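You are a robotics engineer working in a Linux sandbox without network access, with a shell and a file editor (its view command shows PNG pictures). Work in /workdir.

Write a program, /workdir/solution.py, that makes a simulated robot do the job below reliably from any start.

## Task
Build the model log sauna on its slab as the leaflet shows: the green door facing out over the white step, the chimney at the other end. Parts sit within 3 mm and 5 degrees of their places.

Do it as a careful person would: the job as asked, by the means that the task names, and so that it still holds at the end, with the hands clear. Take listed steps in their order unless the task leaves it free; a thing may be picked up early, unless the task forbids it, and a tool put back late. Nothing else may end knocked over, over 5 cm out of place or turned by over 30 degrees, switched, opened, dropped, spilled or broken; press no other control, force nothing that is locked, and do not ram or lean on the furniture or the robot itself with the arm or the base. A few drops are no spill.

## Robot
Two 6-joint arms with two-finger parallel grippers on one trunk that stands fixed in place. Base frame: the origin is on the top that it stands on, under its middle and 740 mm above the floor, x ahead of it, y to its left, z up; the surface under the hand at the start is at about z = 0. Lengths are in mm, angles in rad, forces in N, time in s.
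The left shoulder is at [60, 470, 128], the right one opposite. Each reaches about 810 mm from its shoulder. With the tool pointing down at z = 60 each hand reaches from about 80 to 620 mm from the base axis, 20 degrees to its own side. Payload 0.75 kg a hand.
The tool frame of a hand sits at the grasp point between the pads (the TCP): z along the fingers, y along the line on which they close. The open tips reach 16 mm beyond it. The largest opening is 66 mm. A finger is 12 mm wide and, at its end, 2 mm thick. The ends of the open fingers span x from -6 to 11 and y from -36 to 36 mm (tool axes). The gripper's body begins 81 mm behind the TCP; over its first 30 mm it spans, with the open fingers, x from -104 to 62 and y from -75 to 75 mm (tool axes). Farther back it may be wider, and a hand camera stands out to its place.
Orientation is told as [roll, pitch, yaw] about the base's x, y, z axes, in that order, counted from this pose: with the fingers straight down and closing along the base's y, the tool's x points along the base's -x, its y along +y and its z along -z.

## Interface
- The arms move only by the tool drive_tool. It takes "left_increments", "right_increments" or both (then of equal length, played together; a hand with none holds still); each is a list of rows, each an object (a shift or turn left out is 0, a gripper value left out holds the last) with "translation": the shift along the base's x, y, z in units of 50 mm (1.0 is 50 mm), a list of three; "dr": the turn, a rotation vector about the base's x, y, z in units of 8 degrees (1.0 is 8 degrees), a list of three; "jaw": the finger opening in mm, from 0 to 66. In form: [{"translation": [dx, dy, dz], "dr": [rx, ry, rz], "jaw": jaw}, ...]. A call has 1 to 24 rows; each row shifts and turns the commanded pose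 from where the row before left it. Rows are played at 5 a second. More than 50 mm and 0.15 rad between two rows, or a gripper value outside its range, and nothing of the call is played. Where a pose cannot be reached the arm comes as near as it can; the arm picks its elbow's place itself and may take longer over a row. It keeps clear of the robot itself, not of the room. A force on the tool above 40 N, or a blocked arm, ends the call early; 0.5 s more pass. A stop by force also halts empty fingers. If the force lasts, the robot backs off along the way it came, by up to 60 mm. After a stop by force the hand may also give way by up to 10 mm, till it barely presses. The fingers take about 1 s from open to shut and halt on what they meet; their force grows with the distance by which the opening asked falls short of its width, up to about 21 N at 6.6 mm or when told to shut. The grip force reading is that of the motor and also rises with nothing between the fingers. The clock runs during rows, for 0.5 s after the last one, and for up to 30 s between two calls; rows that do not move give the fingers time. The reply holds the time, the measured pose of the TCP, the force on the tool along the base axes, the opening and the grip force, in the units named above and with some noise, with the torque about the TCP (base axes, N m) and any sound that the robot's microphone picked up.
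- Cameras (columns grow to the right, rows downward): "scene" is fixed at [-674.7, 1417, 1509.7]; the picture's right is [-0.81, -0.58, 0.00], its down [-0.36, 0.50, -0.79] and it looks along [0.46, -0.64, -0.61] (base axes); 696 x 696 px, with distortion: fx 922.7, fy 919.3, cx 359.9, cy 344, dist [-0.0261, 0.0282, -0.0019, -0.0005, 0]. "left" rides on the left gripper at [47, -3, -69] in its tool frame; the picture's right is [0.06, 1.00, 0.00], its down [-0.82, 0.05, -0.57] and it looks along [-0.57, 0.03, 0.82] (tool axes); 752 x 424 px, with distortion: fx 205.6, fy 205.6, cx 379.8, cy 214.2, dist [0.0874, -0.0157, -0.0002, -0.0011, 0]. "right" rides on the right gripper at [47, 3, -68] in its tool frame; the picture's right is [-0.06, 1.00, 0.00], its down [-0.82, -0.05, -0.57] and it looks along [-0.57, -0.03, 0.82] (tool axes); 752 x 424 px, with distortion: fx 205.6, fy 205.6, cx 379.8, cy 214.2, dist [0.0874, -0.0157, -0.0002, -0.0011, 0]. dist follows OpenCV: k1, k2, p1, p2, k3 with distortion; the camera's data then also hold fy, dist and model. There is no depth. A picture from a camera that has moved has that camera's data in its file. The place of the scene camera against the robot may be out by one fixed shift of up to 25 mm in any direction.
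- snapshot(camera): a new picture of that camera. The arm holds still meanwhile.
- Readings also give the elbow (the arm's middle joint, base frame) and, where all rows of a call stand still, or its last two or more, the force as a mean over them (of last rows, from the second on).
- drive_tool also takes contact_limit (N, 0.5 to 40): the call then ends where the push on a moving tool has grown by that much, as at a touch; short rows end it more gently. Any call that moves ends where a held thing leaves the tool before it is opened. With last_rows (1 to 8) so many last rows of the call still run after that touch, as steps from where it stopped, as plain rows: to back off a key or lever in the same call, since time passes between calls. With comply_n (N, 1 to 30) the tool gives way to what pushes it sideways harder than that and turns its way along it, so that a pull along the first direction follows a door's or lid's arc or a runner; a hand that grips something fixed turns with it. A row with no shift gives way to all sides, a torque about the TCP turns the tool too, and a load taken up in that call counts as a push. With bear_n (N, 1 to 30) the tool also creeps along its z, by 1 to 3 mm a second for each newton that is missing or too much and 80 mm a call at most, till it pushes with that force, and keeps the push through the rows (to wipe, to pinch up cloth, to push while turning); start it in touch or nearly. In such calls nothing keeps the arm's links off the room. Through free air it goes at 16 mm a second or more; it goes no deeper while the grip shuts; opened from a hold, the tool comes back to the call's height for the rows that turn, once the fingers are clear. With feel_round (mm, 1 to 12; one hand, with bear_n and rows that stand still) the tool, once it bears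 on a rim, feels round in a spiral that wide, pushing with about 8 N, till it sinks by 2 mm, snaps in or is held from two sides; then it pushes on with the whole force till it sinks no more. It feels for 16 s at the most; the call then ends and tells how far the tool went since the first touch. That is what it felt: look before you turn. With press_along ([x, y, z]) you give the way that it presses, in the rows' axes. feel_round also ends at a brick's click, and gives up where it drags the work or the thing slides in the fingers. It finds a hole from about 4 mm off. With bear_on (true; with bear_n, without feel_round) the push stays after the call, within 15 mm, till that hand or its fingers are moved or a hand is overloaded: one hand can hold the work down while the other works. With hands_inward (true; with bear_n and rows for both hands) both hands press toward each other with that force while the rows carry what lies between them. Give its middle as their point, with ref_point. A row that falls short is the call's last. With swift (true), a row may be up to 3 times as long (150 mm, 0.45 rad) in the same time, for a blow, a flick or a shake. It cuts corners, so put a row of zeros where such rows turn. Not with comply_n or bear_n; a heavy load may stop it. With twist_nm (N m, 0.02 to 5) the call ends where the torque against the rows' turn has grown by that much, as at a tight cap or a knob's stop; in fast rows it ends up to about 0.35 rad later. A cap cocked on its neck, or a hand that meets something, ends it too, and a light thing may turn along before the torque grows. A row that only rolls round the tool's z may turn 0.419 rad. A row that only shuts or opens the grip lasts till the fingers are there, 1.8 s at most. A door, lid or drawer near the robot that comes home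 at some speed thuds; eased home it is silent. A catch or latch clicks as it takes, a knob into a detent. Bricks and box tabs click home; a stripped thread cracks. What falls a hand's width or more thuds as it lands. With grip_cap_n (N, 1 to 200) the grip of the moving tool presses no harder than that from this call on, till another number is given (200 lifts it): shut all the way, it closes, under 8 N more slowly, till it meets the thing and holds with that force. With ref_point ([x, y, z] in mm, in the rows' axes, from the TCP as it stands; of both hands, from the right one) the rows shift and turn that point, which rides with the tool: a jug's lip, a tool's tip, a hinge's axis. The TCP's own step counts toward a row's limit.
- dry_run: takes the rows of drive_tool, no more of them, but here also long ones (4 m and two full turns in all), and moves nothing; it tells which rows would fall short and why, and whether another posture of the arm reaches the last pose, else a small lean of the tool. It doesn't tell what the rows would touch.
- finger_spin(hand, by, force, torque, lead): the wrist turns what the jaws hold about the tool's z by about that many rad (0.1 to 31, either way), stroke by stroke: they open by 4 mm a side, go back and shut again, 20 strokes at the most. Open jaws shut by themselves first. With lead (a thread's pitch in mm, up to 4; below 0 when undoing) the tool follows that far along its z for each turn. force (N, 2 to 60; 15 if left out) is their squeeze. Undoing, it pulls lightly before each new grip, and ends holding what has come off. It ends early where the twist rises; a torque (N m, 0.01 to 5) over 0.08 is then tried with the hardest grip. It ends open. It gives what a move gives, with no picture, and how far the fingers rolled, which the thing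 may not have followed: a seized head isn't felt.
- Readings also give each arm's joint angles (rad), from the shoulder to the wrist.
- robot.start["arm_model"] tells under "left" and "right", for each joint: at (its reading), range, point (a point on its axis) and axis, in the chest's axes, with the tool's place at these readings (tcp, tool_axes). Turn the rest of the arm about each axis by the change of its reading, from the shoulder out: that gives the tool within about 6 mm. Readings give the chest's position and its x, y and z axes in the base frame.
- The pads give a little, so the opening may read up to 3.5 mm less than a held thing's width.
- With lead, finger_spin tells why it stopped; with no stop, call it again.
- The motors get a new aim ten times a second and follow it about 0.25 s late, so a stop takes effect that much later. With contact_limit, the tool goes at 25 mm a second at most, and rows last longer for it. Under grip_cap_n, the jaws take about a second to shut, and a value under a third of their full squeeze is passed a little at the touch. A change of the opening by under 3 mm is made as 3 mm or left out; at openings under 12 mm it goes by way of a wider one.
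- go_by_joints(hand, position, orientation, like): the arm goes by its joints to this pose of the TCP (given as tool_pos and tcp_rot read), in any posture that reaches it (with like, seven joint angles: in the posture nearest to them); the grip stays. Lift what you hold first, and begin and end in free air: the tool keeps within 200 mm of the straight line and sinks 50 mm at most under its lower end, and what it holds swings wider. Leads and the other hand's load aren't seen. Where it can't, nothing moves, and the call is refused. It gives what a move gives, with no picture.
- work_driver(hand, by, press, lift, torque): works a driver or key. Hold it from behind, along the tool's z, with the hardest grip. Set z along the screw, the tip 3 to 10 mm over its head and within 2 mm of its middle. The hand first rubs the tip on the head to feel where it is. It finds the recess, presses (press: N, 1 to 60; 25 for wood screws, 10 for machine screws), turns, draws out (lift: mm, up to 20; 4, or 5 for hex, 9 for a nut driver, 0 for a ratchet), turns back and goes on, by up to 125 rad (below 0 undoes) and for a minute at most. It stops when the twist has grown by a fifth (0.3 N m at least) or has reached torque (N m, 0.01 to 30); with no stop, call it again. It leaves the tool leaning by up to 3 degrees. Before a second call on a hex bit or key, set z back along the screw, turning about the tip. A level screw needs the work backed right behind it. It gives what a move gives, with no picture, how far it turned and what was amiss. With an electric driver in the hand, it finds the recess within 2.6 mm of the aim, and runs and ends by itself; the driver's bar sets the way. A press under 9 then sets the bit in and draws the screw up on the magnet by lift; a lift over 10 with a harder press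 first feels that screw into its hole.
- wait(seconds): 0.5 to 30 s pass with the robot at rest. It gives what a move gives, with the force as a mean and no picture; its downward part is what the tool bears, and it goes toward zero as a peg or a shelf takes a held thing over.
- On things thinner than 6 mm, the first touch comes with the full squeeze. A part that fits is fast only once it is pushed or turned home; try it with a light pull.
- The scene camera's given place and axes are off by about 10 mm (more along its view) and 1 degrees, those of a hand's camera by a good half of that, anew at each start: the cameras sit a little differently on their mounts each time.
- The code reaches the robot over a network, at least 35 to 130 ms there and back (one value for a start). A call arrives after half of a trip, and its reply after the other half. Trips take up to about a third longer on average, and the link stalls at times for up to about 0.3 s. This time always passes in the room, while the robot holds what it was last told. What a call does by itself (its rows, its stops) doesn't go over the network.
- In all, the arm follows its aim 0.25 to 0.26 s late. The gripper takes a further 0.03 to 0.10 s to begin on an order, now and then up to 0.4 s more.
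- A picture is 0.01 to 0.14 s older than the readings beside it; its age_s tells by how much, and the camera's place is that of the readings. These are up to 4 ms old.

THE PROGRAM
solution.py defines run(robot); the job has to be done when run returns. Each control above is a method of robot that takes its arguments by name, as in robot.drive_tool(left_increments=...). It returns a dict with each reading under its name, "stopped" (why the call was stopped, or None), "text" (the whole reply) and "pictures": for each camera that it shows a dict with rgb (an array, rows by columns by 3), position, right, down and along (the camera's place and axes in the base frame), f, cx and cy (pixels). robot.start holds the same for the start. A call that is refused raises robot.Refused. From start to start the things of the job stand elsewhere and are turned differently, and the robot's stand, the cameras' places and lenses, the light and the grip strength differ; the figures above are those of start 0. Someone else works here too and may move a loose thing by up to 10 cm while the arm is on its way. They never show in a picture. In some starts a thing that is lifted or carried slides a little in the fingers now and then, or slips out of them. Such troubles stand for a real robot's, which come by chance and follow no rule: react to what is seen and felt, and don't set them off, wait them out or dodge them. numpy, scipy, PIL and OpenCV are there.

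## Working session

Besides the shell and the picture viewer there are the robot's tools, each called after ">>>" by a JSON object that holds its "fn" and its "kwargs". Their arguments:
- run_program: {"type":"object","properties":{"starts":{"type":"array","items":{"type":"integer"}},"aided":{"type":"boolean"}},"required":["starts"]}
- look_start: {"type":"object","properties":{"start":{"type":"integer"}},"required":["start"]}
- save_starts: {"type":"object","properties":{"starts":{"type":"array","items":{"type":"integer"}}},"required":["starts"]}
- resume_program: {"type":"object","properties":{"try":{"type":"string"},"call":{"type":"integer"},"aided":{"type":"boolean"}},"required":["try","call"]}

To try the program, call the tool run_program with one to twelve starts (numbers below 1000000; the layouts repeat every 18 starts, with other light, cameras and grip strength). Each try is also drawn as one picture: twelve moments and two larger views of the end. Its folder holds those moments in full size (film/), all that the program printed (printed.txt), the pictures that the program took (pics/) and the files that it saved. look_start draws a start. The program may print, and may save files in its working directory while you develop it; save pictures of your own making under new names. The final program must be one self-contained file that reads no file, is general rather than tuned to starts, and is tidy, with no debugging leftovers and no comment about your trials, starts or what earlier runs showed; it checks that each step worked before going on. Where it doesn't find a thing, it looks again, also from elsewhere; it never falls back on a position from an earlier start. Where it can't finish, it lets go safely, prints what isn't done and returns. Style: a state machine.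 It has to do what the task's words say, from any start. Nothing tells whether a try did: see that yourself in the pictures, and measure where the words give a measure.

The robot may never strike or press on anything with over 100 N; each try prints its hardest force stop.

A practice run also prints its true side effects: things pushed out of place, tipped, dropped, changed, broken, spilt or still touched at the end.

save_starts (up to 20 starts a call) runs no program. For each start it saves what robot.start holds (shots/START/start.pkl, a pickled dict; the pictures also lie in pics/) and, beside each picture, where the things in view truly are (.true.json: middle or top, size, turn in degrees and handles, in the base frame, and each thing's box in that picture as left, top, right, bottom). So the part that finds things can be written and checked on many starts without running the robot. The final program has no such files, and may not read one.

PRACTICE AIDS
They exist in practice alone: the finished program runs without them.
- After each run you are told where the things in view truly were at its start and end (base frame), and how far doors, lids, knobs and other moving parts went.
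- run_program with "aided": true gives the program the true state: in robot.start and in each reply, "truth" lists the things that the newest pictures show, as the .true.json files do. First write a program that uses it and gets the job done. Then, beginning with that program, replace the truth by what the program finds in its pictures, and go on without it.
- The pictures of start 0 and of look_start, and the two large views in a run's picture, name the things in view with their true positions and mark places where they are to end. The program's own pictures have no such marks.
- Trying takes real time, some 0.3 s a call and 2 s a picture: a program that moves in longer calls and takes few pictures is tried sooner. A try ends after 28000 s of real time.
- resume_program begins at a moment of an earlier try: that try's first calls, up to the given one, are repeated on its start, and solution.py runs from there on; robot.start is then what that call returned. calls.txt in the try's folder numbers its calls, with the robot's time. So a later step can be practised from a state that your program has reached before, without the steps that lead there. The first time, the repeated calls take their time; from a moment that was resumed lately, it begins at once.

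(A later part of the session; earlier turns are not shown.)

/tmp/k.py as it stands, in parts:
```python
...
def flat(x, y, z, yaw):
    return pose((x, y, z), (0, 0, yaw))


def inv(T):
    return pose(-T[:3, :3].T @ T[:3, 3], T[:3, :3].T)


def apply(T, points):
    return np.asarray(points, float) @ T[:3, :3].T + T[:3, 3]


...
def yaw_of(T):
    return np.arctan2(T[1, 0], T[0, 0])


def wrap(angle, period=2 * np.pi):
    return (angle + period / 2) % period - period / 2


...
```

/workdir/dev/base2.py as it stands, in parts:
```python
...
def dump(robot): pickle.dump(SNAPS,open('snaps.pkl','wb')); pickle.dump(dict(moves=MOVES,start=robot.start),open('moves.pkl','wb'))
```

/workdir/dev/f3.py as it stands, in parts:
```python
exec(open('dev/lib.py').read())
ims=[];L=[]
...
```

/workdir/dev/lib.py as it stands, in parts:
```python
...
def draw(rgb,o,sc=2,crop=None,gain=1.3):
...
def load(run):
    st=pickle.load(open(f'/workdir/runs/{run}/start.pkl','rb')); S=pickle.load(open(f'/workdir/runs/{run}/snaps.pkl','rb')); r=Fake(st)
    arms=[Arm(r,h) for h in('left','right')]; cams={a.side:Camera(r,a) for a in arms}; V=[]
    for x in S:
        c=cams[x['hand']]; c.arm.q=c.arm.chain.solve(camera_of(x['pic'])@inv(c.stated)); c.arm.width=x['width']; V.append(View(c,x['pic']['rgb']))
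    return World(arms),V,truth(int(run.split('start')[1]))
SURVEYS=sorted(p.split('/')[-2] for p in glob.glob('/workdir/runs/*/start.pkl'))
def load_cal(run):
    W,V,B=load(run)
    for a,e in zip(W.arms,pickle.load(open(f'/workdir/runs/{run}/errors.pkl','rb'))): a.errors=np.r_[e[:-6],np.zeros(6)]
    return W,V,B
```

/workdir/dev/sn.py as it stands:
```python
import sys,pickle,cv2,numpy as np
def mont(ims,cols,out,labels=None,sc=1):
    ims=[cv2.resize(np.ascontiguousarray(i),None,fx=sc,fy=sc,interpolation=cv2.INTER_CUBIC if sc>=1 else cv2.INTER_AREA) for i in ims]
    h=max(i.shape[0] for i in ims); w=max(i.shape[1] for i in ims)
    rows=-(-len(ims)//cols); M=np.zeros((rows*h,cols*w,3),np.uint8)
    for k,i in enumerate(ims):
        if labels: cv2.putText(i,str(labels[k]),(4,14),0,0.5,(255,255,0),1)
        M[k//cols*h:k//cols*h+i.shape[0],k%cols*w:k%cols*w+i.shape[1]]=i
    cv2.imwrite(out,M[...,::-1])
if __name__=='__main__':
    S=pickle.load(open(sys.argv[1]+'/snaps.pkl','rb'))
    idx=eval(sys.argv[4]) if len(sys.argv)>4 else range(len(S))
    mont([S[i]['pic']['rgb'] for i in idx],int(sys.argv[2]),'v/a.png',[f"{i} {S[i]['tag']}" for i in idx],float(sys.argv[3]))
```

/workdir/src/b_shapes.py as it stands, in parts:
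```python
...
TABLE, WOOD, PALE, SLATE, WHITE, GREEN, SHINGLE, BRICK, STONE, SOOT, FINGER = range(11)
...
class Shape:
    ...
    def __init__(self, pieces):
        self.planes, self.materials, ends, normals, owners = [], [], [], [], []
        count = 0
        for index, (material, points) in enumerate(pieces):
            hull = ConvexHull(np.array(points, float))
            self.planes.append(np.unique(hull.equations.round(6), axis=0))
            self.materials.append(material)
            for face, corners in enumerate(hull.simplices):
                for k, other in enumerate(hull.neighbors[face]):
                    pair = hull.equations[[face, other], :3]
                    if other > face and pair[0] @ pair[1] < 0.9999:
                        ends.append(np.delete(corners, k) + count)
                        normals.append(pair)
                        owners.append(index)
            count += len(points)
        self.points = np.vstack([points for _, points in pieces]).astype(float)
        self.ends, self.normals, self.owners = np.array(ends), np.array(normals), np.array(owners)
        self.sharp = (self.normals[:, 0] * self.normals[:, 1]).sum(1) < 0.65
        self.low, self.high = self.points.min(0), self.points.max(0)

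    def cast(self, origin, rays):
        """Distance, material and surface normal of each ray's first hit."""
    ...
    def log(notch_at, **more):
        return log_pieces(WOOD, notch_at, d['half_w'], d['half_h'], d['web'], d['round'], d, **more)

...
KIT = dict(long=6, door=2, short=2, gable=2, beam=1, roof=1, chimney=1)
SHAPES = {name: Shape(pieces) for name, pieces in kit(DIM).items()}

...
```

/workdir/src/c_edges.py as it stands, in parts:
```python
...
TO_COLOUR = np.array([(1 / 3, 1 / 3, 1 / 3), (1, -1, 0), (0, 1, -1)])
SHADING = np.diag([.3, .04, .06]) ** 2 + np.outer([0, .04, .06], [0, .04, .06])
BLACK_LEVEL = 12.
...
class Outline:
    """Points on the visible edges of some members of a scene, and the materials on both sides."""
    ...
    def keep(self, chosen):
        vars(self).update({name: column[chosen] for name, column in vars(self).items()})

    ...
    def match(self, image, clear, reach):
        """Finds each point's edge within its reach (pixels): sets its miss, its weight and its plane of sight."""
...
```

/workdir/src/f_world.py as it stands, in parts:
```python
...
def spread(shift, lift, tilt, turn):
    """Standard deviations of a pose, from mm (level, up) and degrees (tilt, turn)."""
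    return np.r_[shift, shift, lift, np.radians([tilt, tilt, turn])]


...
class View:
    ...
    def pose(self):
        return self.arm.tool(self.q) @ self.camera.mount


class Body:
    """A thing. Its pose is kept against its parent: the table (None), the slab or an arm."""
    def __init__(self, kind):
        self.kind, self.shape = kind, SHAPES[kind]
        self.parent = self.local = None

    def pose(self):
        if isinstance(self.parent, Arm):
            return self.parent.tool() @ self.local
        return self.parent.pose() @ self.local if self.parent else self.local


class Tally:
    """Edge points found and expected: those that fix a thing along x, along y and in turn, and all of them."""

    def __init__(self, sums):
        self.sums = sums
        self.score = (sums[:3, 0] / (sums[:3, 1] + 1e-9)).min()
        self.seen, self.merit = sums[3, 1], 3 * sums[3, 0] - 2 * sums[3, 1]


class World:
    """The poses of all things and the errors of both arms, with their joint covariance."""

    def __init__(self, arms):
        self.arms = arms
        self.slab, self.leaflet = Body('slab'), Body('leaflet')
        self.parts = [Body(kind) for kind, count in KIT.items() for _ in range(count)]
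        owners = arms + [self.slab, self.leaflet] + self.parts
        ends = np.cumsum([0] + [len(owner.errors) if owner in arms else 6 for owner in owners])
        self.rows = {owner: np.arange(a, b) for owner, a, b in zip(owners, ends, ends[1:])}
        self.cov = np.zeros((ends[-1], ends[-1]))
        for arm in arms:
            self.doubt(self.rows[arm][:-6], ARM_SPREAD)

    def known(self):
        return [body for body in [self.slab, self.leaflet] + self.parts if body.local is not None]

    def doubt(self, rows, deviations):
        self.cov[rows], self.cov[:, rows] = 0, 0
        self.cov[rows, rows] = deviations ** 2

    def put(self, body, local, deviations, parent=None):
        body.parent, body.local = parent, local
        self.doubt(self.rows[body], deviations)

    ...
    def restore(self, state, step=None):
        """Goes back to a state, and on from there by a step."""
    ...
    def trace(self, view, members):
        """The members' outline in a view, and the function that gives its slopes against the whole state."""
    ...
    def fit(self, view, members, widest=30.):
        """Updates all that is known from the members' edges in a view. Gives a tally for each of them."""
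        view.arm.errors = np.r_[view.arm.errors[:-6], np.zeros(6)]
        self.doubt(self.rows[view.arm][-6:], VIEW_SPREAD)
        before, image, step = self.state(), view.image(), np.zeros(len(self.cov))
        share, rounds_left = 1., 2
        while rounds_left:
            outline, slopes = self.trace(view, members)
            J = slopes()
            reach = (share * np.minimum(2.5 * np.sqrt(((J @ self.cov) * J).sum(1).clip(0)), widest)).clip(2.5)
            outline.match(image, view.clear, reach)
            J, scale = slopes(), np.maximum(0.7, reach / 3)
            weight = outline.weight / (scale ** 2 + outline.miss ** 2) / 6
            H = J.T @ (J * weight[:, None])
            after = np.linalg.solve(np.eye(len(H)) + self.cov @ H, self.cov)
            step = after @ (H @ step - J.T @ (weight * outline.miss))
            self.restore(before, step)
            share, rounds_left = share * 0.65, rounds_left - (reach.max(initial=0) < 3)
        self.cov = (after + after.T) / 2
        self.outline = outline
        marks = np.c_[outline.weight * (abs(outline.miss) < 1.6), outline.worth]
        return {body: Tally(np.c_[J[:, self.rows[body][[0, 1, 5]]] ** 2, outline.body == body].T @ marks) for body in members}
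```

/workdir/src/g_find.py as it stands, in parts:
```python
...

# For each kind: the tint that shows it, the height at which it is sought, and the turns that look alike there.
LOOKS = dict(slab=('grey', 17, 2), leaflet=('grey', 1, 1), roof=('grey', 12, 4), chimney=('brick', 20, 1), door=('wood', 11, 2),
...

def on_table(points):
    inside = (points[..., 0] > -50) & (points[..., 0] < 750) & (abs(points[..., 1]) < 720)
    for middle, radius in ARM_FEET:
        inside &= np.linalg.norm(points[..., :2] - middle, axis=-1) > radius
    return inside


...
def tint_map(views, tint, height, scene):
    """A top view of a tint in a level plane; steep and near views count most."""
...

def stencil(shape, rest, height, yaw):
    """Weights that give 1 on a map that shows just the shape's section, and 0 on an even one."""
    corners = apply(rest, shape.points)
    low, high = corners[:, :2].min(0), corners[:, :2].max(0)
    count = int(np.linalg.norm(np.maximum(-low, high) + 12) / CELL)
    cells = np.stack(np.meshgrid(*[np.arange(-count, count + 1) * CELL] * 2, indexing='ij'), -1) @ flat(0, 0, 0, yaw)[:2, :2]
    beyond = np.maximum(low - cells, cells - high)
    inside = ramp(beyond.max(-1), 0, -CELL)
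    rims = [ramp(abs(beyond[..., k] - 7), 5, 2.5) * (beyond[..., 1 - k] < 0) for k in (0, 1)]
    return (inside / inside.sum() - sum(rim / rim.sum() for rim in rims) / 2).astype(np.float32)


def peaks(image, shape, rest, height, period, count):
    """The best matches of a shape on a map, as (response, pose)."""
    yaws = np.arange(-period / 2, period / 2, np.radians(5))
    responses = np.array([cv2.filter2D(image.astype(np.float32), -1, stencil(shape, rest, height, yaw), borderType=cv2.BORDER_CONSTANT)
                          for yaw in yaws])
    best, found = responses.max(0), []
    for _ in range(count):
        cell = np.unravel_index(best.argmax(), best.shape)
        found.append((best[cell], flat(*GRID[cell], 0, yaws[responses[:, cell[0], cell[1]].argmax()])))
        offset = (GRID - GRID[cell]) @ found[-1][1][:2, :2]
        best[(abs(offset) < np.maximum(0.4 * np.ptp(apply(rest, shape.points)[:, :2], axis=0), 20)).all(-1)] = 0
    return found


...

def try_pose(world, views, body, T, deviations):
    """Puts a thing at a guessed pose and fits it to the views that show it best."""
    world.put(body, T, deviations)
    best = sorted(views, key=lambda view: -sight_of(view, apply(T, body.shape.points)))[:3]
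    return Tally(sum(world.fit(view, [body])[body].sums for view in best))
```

View /workdir/v/a.png

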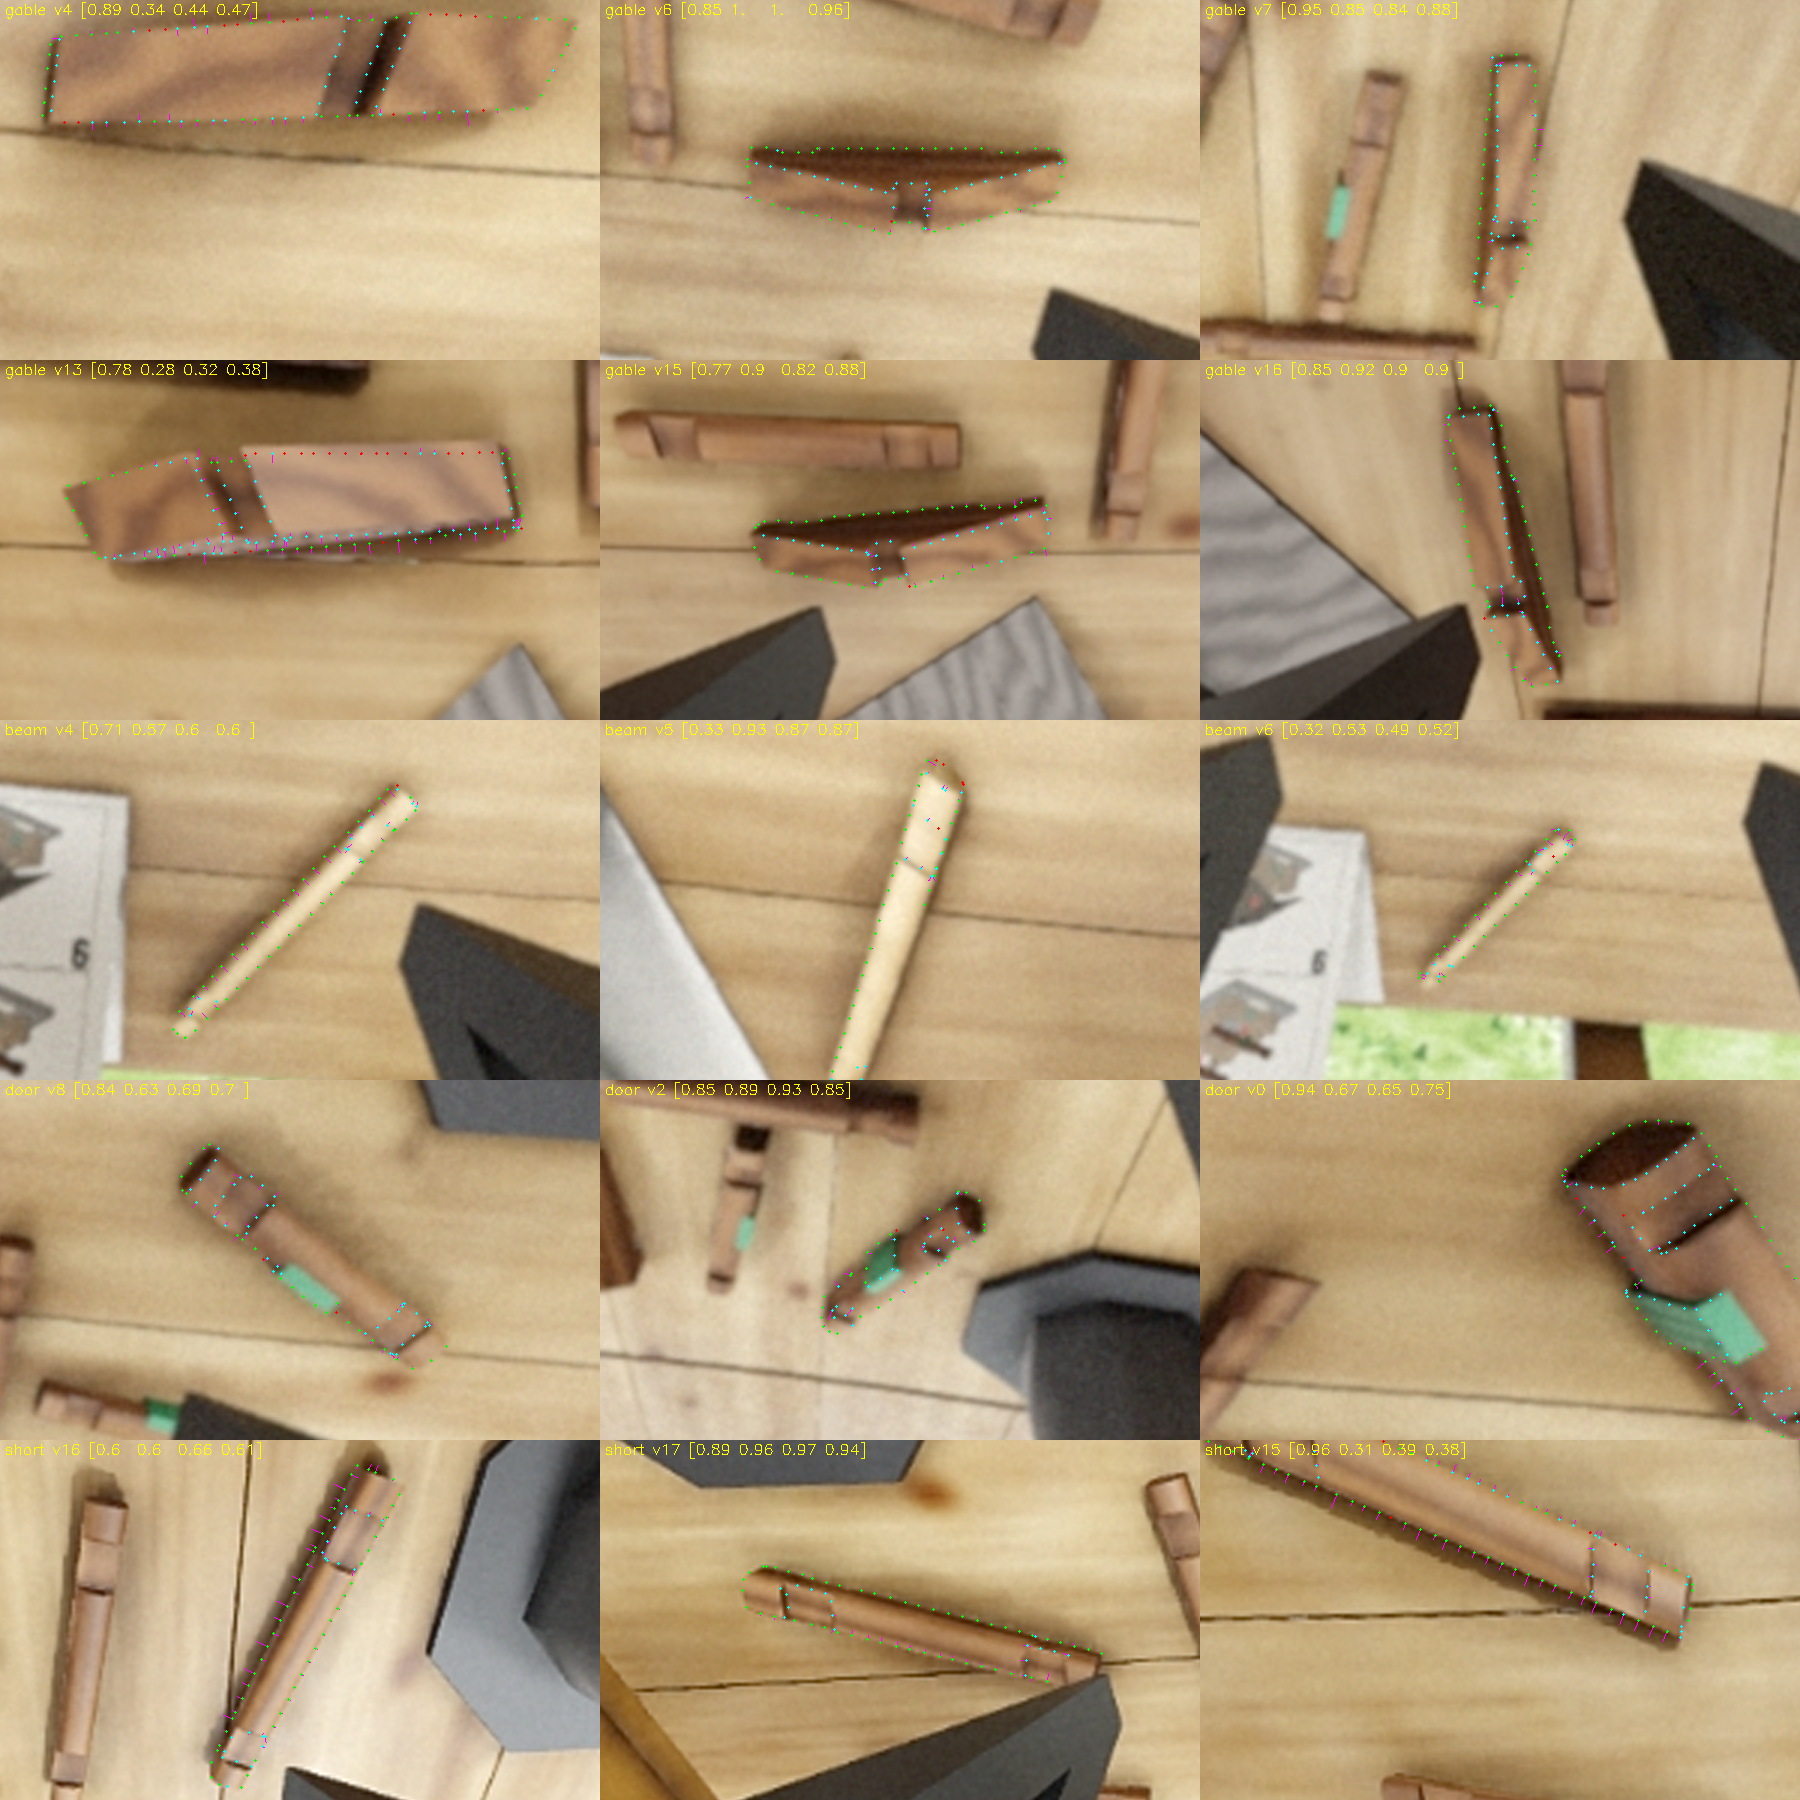

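```bash
cd /workdir; export OMP_NUM_THREADS=1 OPENBLAS_NUM_THREADS=1; cat > dev/sh1.py <<'E'
exec(open('dev/lib.py').read())
import copy
DATA=[]
for run in SURVEYS:
    W,V,B=load_cal(run); W.put(W.slab,B[0][1],spread(.3,.1,.05,.2))
    for a in W.arms: W.doubt(W.rows[a][:-6],ARM_SPREAD/4)
    for p,(k,T) in zip(W.parts,sorted(B[1:],key=lambda b:list(KIT).index(b[0]))): W.put(p,T,spread(.4,.1,.2,.3))
    for v in V: W.fit(v,W.known())
    D=[]
    for v in V:
        W.fit(v,W.known()); o,_=W.trace(v,W.known()); o.keep(np.linalg.norm(o.point,axis=1)<380); o.body=np.array([b.kind for b in o.body]); D.append((vars(o),v.rgb,v.clear.astype(np.uint8)))
    DATA.append(D)
pickle.dump(DATA,open('dev/edges.pkl','wb'))
E
cat > dev/sh2.py <<'E'
exec(open('dev/lib.py').read())
DATA=pickle.load(open('dev/edges.pkl','rb'))
def ev(tag,pairs=((WOOD,TABLE),(WOOD,SLATE),(PALE,TABLE),(SLATE,TABLE),(SHINGLE,TABLE))):
    out=[]
    for D in DATA:
        M=[]
        for d,rgb,clear in D:
            o=Outline.__new__(Outline); vars(o).update(d); o.match(rgb.astype(np.float32)+BLACK_LEVEL,clear.astype(np.float32),6); M.append(np.c_[o.material,o.offset,o.weight,np.linalg.norm(o.point,axis=1)/205])
        M=np.vstack(M); row=[]
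        for a,b in pairs:
            s=((M[:,0]==a)&(M[:,1]==b))*1.-((M[:,0]==b)&(M[:,1]==a)); k=s!=0; off=(M[:,2]*s)[k]; w=M[k,3]
            row.append('%2.0f %2.0f %+.2f'%(100*(w*(abs(off)<1.6)).mean(),100*(w*(abs(off)>=1.6)).mean(),np.average(off,weights=w/(1+off**2))))
        out.append(' | '.join(row))
    print(tag,*out,sep='\n   ')
if __name__=='__main__':
  for sl,sh,bl in((.3,(0,.04,.06),12),(.8,(0,.04,.06),12),(.8,(0,.05,.09),12),(3,(0,.05,.09),12),(.8,(0,.05,.09),25)):
    SHADING=np.diag([sl,.04,.06])**2+np.outer(sh,sh); BLACK_LEVEL=bl; ev((sl,sh,bl))
E
python3 dev/sh1.py; python3 dev/sh2.py
```

```text
(0.3, (0, 0.04, 0.06), 12)
   72 17 +0.09 | 99  0 +0.13 | 94  6 -0.07 | 99  0 -0.05 | 99  1 -0.12
   82 12 +0.10 | 98  0 +0.15 | 86 14 -0.31 | 97  0 -0.04 | 96  1 -0.08
   64 20 +0.08 | 96  0 +0.23 | 69 30 -0.24 | 97  0 -0.08 | 96  3 +0.00
   73 17 +0.11 | 95  1 +0.14 | 89 11 -0.31 | 89  8 -0.13 | 100  0 +0.03
(0.8, (0, 0.04, 0.06), 12)
   77 14 +0.05 | 99  0 +0.13 | 96  3 -0.08 | 97  3 -0.10 | 96  3 -0.15
   84 11 +0.08 | 98  0 +0.15 | 82 18 -0.32 | 97  0 -0.10 | 95  1 -0.13
   70 17 +0.04 | 96  0 +0.23 | 69 31 -0.23 | 96  0 -0.13 | 95  4 -0.04
   77 15 +0.07 | 95  1 +0.14 | 89 11 -0.35 | 86 11 -0.17 | 100  0 -0.02
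(0.8, (0, 0.05, 0.09), 12)
   78 13 +0.07 | 99  0 +0.19 | 94  6 -0.10 | 97  3 -0.10 | 96  2 -0.16
   84 10 +0.08 | 98  0 +0.18 | 83 16 -0.27 | 98  0 -0.10 | 95  1 -0.13
   71 17 +0.06 | 96  0 +0.29 | 70 29 -0.19 | 96  0 -0.15 | 95  4 -0.05
   78 14 +0.09 | 95  2 +0.20 | 89 11 -0.35 | 85 11 -0.18 | 100  0 -0.03
(3, (0, 0.05, 0.09), 12)
   79 13 +0.06 | 99  0 +0.19 | 88 12 -0.13 | 96  3 -0.12 | 95  3 -0.16
   85 10 +0.08 | 98  0 +0.18 | 81 17 -0.26 | 98  0 -0.11 | 95  1 -0.15
   72 16 +0.05 | 96  0 +0.29 | 71 29 -0.18 | 96  1 -0.16 | 95  4 -0.06
   79 14 +0.08 | 95  2 +0.20 | 88 12 -0.37 | 85 12 -0.19 | 100  0 -0.04
(0.8, (0, 0.05, 0.09), 25)
   76 12 +0.01 | 99  0 +0.18 | 83 17 -0.13 | 98  1 -0.09 | 97  1 -0.14
   83  9 +0.06 | 97  0 +0.17 | 83 16 -0.27 | 96  0 -0.09 | 96  0 -0.11
   69 15 +0.01 | 96  0 +0.28 | 70 29 -0.20 | 96  0 -0.13 | 95  3 -0.02
   76 13 +0.05 | 95  0 +0.18 | 89 11 -0.36 | 87  9 -0.17 | 99  0 +0.01
```

```bash
cd /workdir; export OMP_NUM_THREADS=1 OPENBLAS_NUM_THREADS=1; cat > dev/sh3.py <<'E'
exec(open('dev/lib.py').read())
DATA=pickle.load(open('dev/edges.pkl','rb')); SHADING=np.diag([.8,.04,.06])**2+np.outer((0,.05,.09),(0,.05,.09))
ims=[]
for r,vi in((1,15),(2,13),(2,3),(0,3),(3,12)):
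    d,rgb,clear=DATA[r][vi]; o=Outline.__new__(Outline); vars(o).update(d); o.match(rgb.astype(np.float32)+BLACK_LEVEL,clear.astype(np.float32),6)
    bad=(o.material.sum(1)==1)&((abs(o.offset)>1.6)|(o.weight<.3)); m=np.zeros(rgb.shape[:2],np.float32); m[o.pixel[bad,1].astype(int),o.pixel[bad,0].astype(int)]=1
    m=cv2.blur(m,(180,100),borderType=cv2.BORDER_CONSTANT); c=np.unravel_index(m.argmax(),m.shape)[::-1]; x0=int(np.clip(c[0]-100,0,552)); y0=int(np.clip(c[1]-60,0,304))
    C=np.log(rgb+12.)@TO_COLOUR.T; red=((C[...,1]-.55*C[...,2]+.1)*700).clip(0,255).astype(np.uint8)
    ims+=[draw(rgb,o,3,(x0,y0,x0+200,y0+120)),cv2.resize(rgb[y0:y0+120,x0:x0+200],None,fx=3,fy=3,interpolation=cv2.INTER_CUBIC),draw(np.dstack([red]*3),o,3,(x0,y0,x0+200,y0+120),1)]
mont(ims,3,'v/a.png')
E
python3 dev/sh3.py
```

```text
(no output)
```

View /workdir/v/a.png

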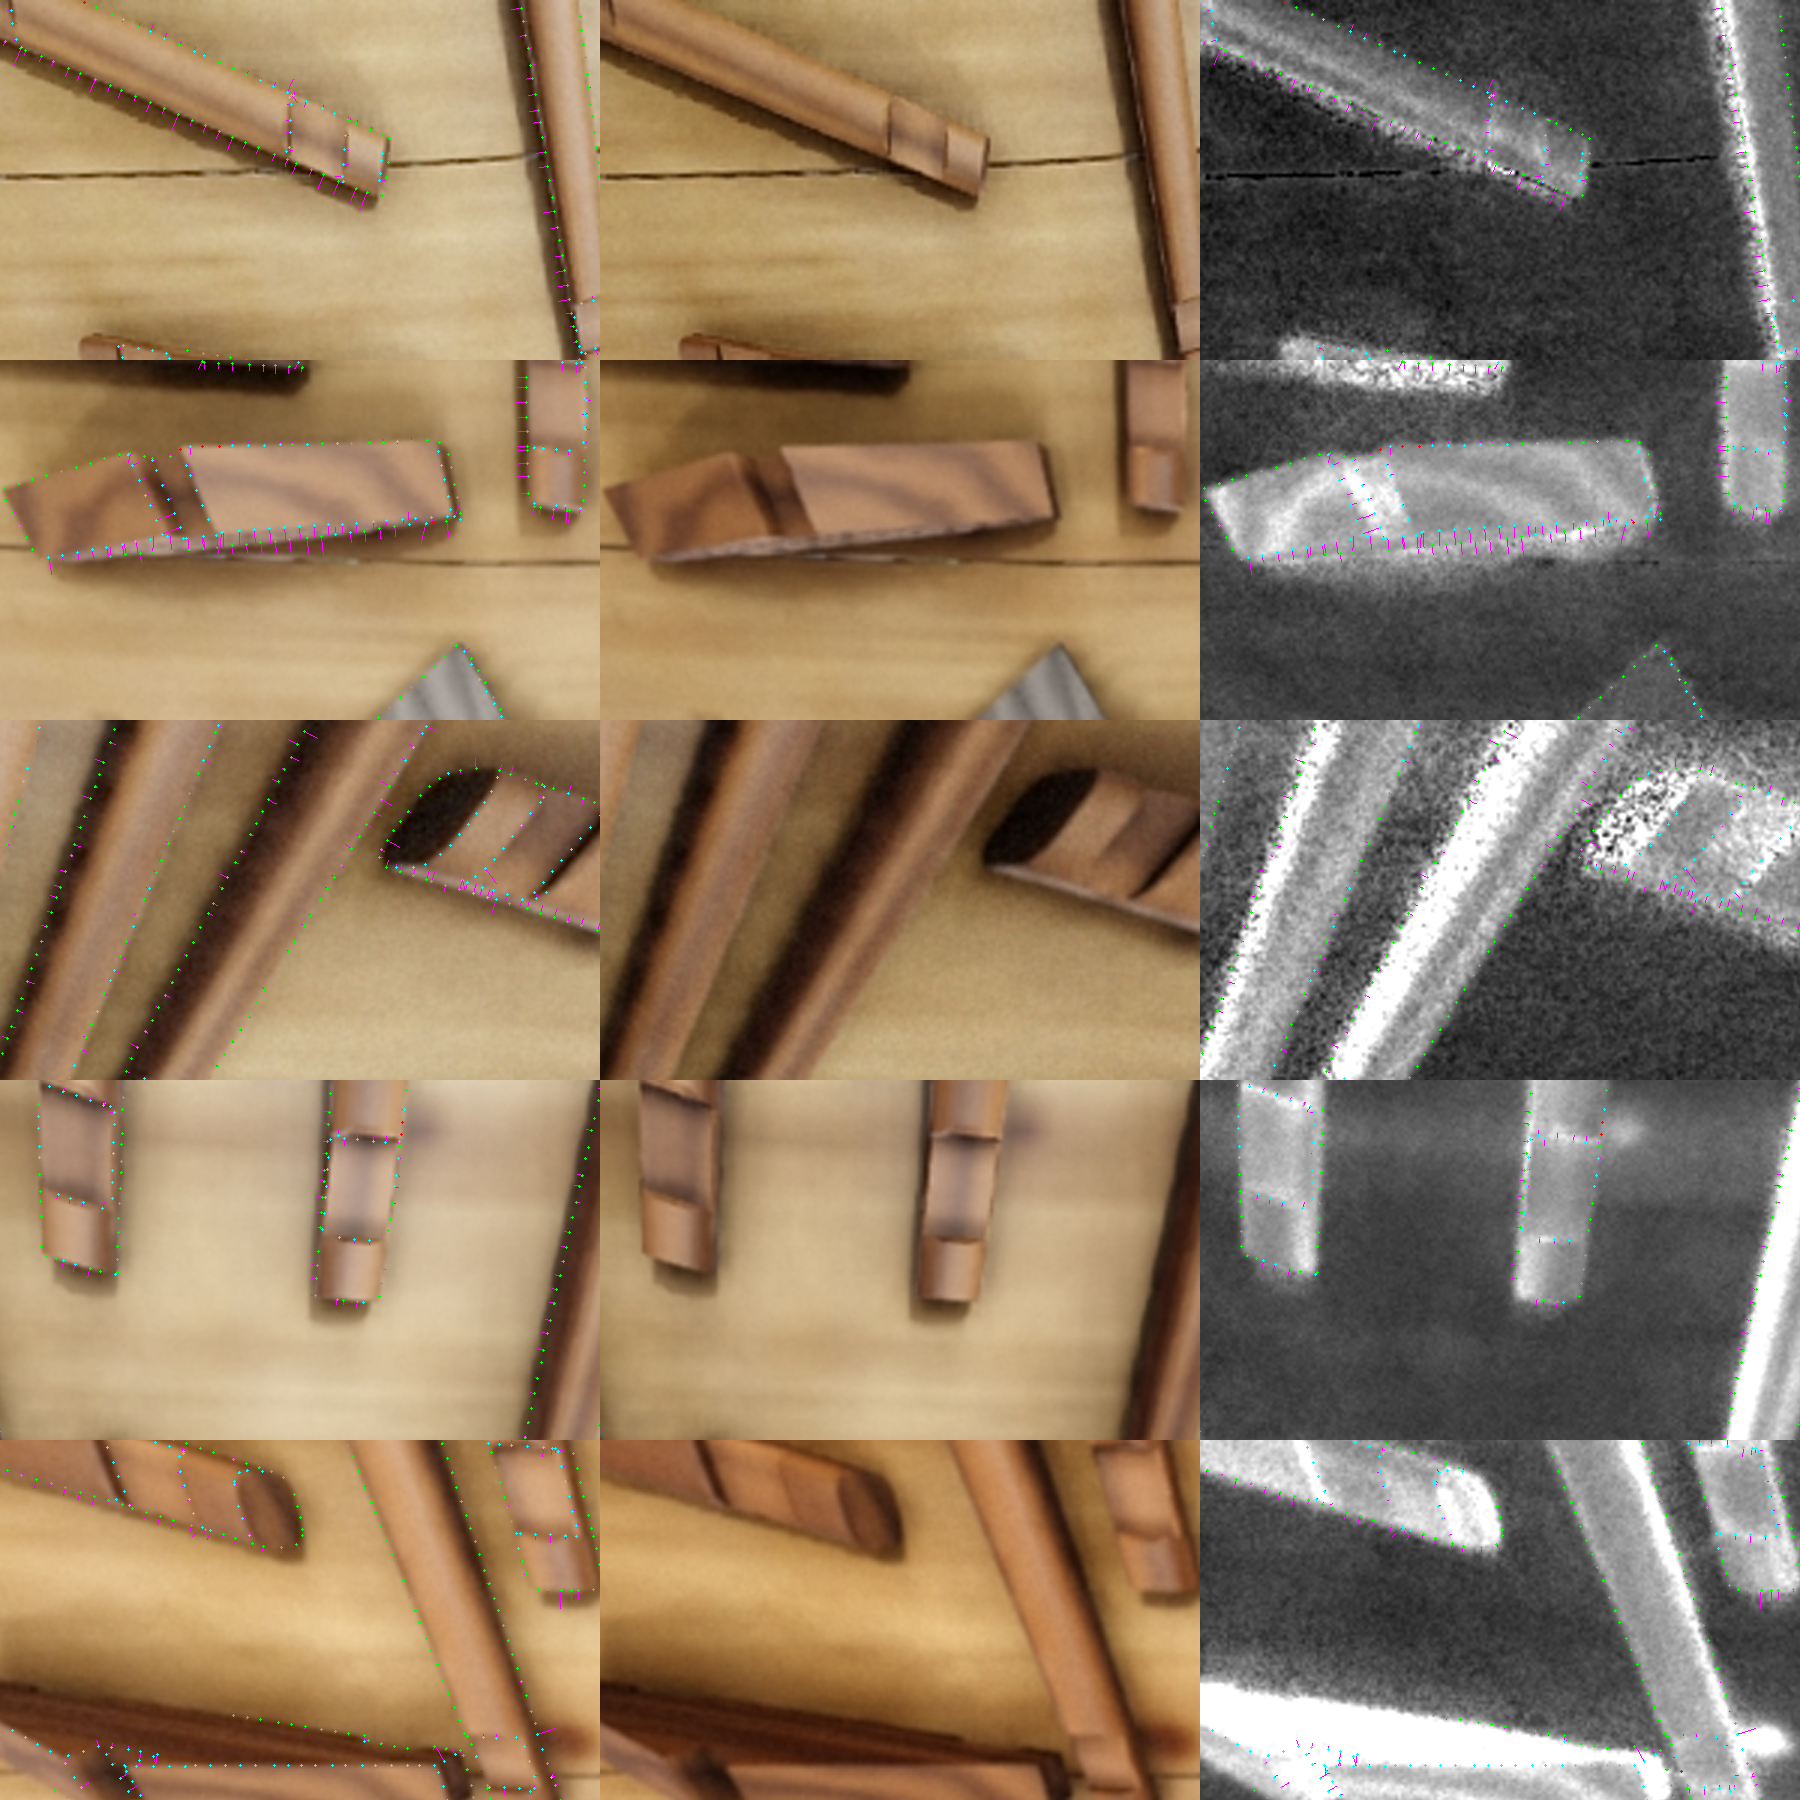

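```bash
cd /workdir; export OMP_NUM_THREADS=1 OPENBLAS_NUM_THREADS=1; python3 - <<'E'
s=open('src/c_edges.py').read()
s=s.replace("SHADING = np.diag([.3, .04, .06]) ** 2 + np.outer([0, .04, .06], [0, .04, .06])","SHADING = np.diag([.6, .04, .06]) ** 2 + np.outer([0, .045, .075], [0, .045, .075])")
open('src/c_edges.py','w').write(s)
s=open('src/f_world.py').read()
a=s.index("class Tally"); b=s.index("class World")
s=s[:a]+'''class Tally:
    """Edge points found and expected: those that fix a thing along x, along y and in turn, those of its mark, and all."""

    def __init__(self, sums):
        shares = sums[:, 0] / (sums[:, 1] + 1e-9)
        self.sums, self.score, self.mark, self.share, self.seen = sums, shares[:3].min(), shares[3], shares[4], sums[4, 1]


'''+s[b:]
a=s.index("        marks = np.c_")
s=s[:a]+'''        counts = np.c_[outline.weight * (abs(outline.miss) < 2), outline.worth]
        tallies = {}
        for body in members:
            own, marked = outline.body == body, (outline.material == MARKS.get(body.kind)).any(1)
            tallies[body] = Tally(np.c_[J[:, self.rows[body][[0, 1, 5]]] ** 2, own & marked, own].T @ counts)
        return tallies
'''
open('src/f_world.py','w').write(s)
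s=open('src/b_shapes.py').read()
s=s.replace("SHAPES = {","MARKS = dict(slab=WHITE, door=GREEN, roof=STONE, chimney=SOOT)      # what tells front from back, or top from bottom\nSHAPES = {")
open('src/b_shapes.py','w').write(s)
s=open('src/g_find.py').read()
a=s.index("# For each kind"); b=s.index("def on_table")
s=s[:a]+'''# For each tint: the height at which it is sought, and the kinds that show it, with the turns (degrees) that look alike.
TINTS = dict(grey=(12, dict(leaflet=[0], slab=[0, 180], roof=[0, 90, 180, 270])),
             brick=(18, dict(chimney=[0, 30, 60])),
             wood=(12, dict(door=[0, 180], gable=[0], long=[0], short=[0])),
             pale=(12, dict(beam=[0])))
FITS = 0.42


'''+s[b:]
s=s.replace("def stencil(shape, rest, height, yaw)","def stencil(shape, rest, yaw)").replace("just the shape's section","just the shape's footprint").replace("stencil(shape, rest, height, yaw)","stencil(shape, rest, yaw)")
s=s.replace("def peaks(image, shape, rest, height, period, count):","def peaks(image, shape, rest, count):").replace("np.arange(-period / 2, period / 2, np.radians(5))","np.radians(np.arange(-90, 90, 5))")
s+='''

def resting(shape, turn):
    """The pose in which a shape, turned so, rests on the table with its middle over the origin."""
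    corners = apply(pose(turn=turn), shape.points)
    return pose(-np.r_[(corners[:, :2].min(0) + corners[:, :2].max(0)) / 2, corners[:, 2].min()], turn)


def covers(body, point):
    """Whether a point lies within a thing's bounds."""
    local = apply(inv(body.pose()), point)
    return (local > body.shape.low - 3).all() and (local < body.shape.high + 3).all()


def find(world, views, missing):
    """Seeks the missing things in what the known things leave unexplained of the views, and enters those it finds."""
    for tint, (height, kinds) in TINTS.items():
        wanted = [body for body in missing if body.kind in kinds]
        if not wanted:
            continue
        image = tint_map(views, tint, height, [(body.shape, body.pose()) for body in world.known()])
        guesses, state = [], world.state()
        for kind in {body.kind for body in wanted} | ({'door'} & set(kinds)):
            probe = world.probe.become(kind)
            rest = resting(probe.shape, (0, 0, 0))
            for response, T in peaks(image, probe.shape, rest, len(wanted) + 2):
                for turn in np.radians(kinds[kind]) if response > 0.25 else ():
                    tally = try_pose(world, views, probe, T @ flat(0, 0, 0, turn) @ rest)
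                    if tally.score > FITS:
                        guesses.append((tally.score + tally.share + response + (tally.mark - 0.5) * (kind in MARKS), kind, probe.local))
                        DEBUG(kind, probe.local[:2, 3], np.degrees(yaw_of(probe.local)).round(), np.r_[guesses[-1][0], tally.score, tally.share, response, tally.mark])
                    probe.local = None
                    world.restore(state)
        for _, kind, T in sorted(guesses, key=lambda guess: -guess[0]):
            body = next((body for body in wanted if body.kind == kind and body.local is None), None)
            if body and not any(covers(other, apply(T, body.shape.middle)) for other in world.known()):
                try_pose(world, views, body, T)
'''
s=s.replace('''def try_pose(world, views, body, T, deviations):''','def try_pose(world, views, body, T):').replace("    world.put(body, T, deviations)\n","    world.put(body, T, spread(*GUESSED.get(body.kind, (4, .1, .2, 2.5))))\n")
s=s.replace("FITS = 0.42\n","GUESSED = dict(leaflet=(15, .1, .2, 3), slab=(12, .1, .05, 3), roof=(8, .1, .2, 3), chimney=(5, .1, .2, 12))\nFITS = 0.42\n")
open('src/g_find.py','w').write(s)
s=open('src/b_shapes.py').read()
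s=s.replace("        self.low, self.high = self.points.min(0), self.points.max(0)\n","        self.low, self.high = self.points.min(0), self.points.max(0)\n        self.middle = (self.low + self.high) / 2\n")
open('src/b_shapes.py','w').write(s)
s=open('src/f_world.py').read()
s=s.replace('''        self.kind, self.shape = kind, SHAPES[kind]
        self.parent = self.local = None
''','''        self.parent = self.local = None
        self.become(kind)

    def become(self, kind):
        self.kind, self.shape = kind, SHAPES[kind]
        return self
''').replace("self.slab, self.leaflet = Body('slab'), Body('leaflet')","self.slab, self.leaflet, self.probe = Body('slab'), Body('leaflet'), Body('long')").replace("[self.slab, self.leaflet] + self.parts","[self.slab, self.leaflet, self.probe] + self.parts")
open('src/f_world.py','w').write(s)
E
cat >> dev/lib.py <<'E'
def DEBUG(*a): pass
def report(W,B):
    out=[]
    for p in [W.slab]+W.parts:
        if p.local is None: out.append(p.kind+':MISSING'); continue
        T=p.pose(); k,X=min(B,key=lambda b:np.linalg.norm(b[1][:2,3]-T[:2,3])); D=inv(inv(B[0][1])@X)@inv(W.slab.pose())@T if p is not W.slab else inv(X)@T
        per=dict(door=2,roof=2,slab=2,chimney=.5).get(k,1)*np.pi
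        out.append(f"{p.kind[:2]}{'' if k==p.kind else '!='+k.upper()} {np.linalg.norm(D[:2,3]):.0f}/{np.degrees(wrap(yaw_of(D),per)):.0f}")
    return ', '.join(out)
E
cat > dev/f4.py <<'E'
exec(open('dev/lib.py').read())
if len(sys.argv)>1: DEBUG=print
for run in (SURVEYS if len(sys.argv)<2 else sys.argv[1:]):
    t=time.time(); W,V,B=load(run); find(W,V[:1],[W.slab])
    print(run,np.array([W.fit(v,[W.slab],40)[W.slab].score for v in V]),round(time.time()-t))
    find(W,V,[W.leaflet]+W.parts); print('  ',report(W,B),round(time.time()-t),None if W.leaflet.local is None else W.leaflet.local[:2,3])
    for v in V: W.fit(v,W.known())
    print('  ',report(W,B),round(time.time()-t))
E
python3 dev/f4.py
```

```text
Traceback (most recent call last):
  File "/workdir/dev/f4.py", line 5, in <module>
    print(run,np.array([W.fit(v,[W.slab],40)[W.slab].score for v in V]),round(time.time()-t))
                        ~~~~~^^^^^^^^^^^^^^^
  File "<string>", line 707, in fit
  File "<string>", line 684, in trace
ValueError: <__main__.Body object at 0x7f26e6de42f0> is not in list
```

```bash
cd /workdir; export OMP_NUM_THREADS=1 OPENBLAS_NUM_THREADS=1; cat > dev/f5.py <<'E'
exec(open('dev/lib.py').read())
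ims=[]
for run in SURVEYS:
    W,V,B=load(run)
    for v in (V[0],V[9]):
        m=tint_map([v],'grey',12,[]); ims.append(np.dstack([(m[::-1,::-1]*255).astype(np.uint8)]*3)); print(run,B[0][1][:2,3],np.degrees(yaw_of(B[0][1])))
        for r,T in peaks(m,W.slab.shape,np.eye(4),3):
          for turn in(0,np.pi):
            st=W.state(); t=try_pose(W,[v],W.slab,T@flat(0,0,0,turn)); print('   ',round(r,2),T[:2,3],np.degrees(yaw_of(T)+turn).round(),t.sums[:,0]/t.sums[:,1]); W.slab.local=None; W.restore(st)
mont(ims,4,'v/a.png',sc=.75)
E
python3 dev/f5.py 2>&1 | grep -v Warn | head -30
```

```text
008_start31 [344. -80.] -88.0
    0.53 [635. 160.] -85.0 [0.12 0.36 0.13 0.2  0.23]
    0.53 [635. 160.] 95.0 [0.13 0.36 0.14 0.08 0.23]
    0.51 [635.   52.5] -90.0 [0.14 0.35 0.21 0.07 0.22]
    0.51 [635.   52.5] 90.0 [0.22 0.44 0.3  0.21 0.28]
    0.43 [320.  -87.5] -10.0 [0.15 0.15 0.13 0.28 0.16]
    0.43 [320.  -87.5] 170.0 [0.15 0.22 0.11 0.18 0.2 ]
008_start31 [344. -80.] -88.0
    0.79 [345.  -82.5] -85.0 [0.97 1.   0.99 1.   0.99]
    0.79 [345.  -82.5] 95.0 [0.77 0.7  0.74 0.6  0.7 ]
    0.49 [ 630.  -142.5] -90.0 [0.04 0.36 0.1  0.13 0.2 ]
    0.49 [ 630.  -142.5] 90.0 [0.07 0.4  0.15 0.12 0.22]
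    0.48 [630.   62.5] -90.0 [0.17 0.3  0.2  0.04 0.21]
    0.48 [630.   62.5] 90.0 [0.09 0.38 0.16 0.08 0.23]
009_start24 [267.   0.] -1.0
    0.65 [265.  -17.5] 0.0 [0.94 0.92 0.94 0.65 0.92]
    0.65 [265.  -17.5] 180.0 [0.83 0.42 0.66 0.11 0.53]
    0.54 [645. 175.] -80.0 [0.06 0.24 0.06 0.04 0.15]
    0.54 [645. 175.] 100.0 [0.07 0.27 0.06 0.03 0.16]
    0.46 [647.5  77.5] -80.0 [0.09 0.25 0.13 0.   0.16]
    0.46 [647.5  77.5] 100.0 [0.2  0.36 0.24 0.16 0.24]
009_start24 [267.   0.] -1.0
    0.71 [282.5 -25. ] 0.0 [0.93 0.99 0.92 1.   0.97]
    0.71 [282.5 -25. ] 180.0 [0.61 0.57 0.55 0.11 0.57]
    0.47 [660.  50.] -70.0 [0.11 0.2  0.17 0.1  0.15]
    0.47 [660.  50.] 110.0 [0.15 0.21 0.21 0.12 0.16]
    0.43 [657.5 -95. ] 0.0 [0.42 0.09 0.18 0.16 0.23]
    0.43 [657.5 -95. ] 180.0 [0.39 0.12 0.18 0.06 0.23]
010_start20 [315.  -8.] -81.0
    0.77 [305.  20.] -80.0 [0.91 0.99 0.95 0.99 0.95]
```

View /workdir/v/a.png

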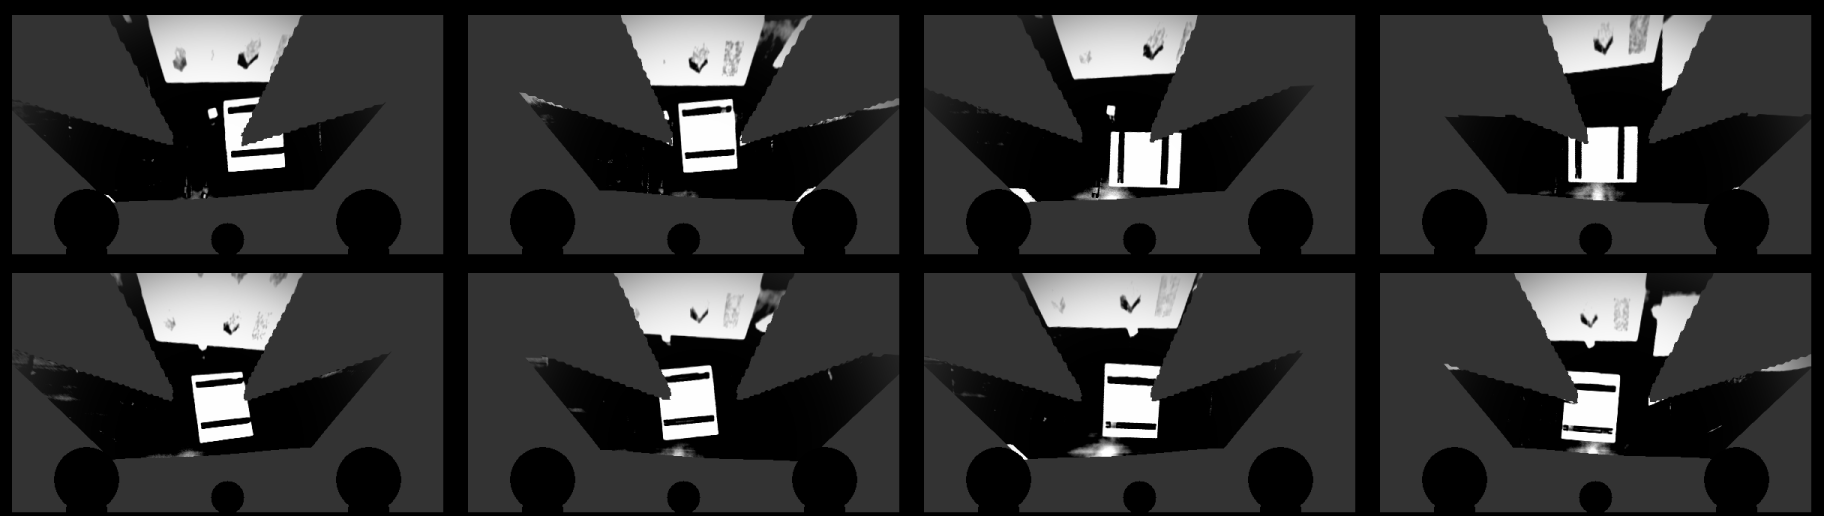

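```bash
cd /workdir; export OMP_NUM_THREADS=1 OPENBLAS_NUM_THREADS=1; sed -i 's/slab=\[0, 180\]/slab=[0, 90, 180, 270]/' src/g_find.py; sed -i 's/find(W,V\[:1\],\[W.slab\])/find(W,V,[W.slab])/' dev/f4.py; python3 dev/f4.py
```

```text
008_start31 [0.95 0.98 0.99 0.98 0.79 0.   0.87 0.85 0.93 0.97 0.87 0.96 0.96 0.91 0.   0.93 0.86 0.82] 13
   sl 1/1, lo 3/-1, lo 2/-0, lo 3/-1, lo 1/-1, lo 1/0, lo 0/-0, do 3/-1, do 4/-0, sh 2/-1, sh 2/-0, ga 4/-0, ga!=DOOR 6/-179, be 3/-1, ro 2/0, ch 2/-0 64 [529.82  -1.84]
   sl 1/1, lo 2/-1, lo 2/-0, lo 2/-1, lo 1/-1, lo 1/0, lo 1/0, do 3/-1, do 4/-0, sh 2/-1, sh 2/-0, ga 4/-0, ga!=DOOR 6/-179, be 3/-1, ro 2/0, ch 2/-0 72Traceback (most recent call last):
  File "/workdir/dev/f4.py", line 5, in <module>
    print(run,np.array([W.fit(v,[W.slab],40)[W.slab].score for v in V]),round(time.time()-t))
                        ~~~~~^^^^^^^^^^^^^^^
  File "<string>", line 707, in fit
  File "<string>", line 684, in trace
ValueError: <__main__.Body object at 0x7fc91fc07c20> is not in list
```

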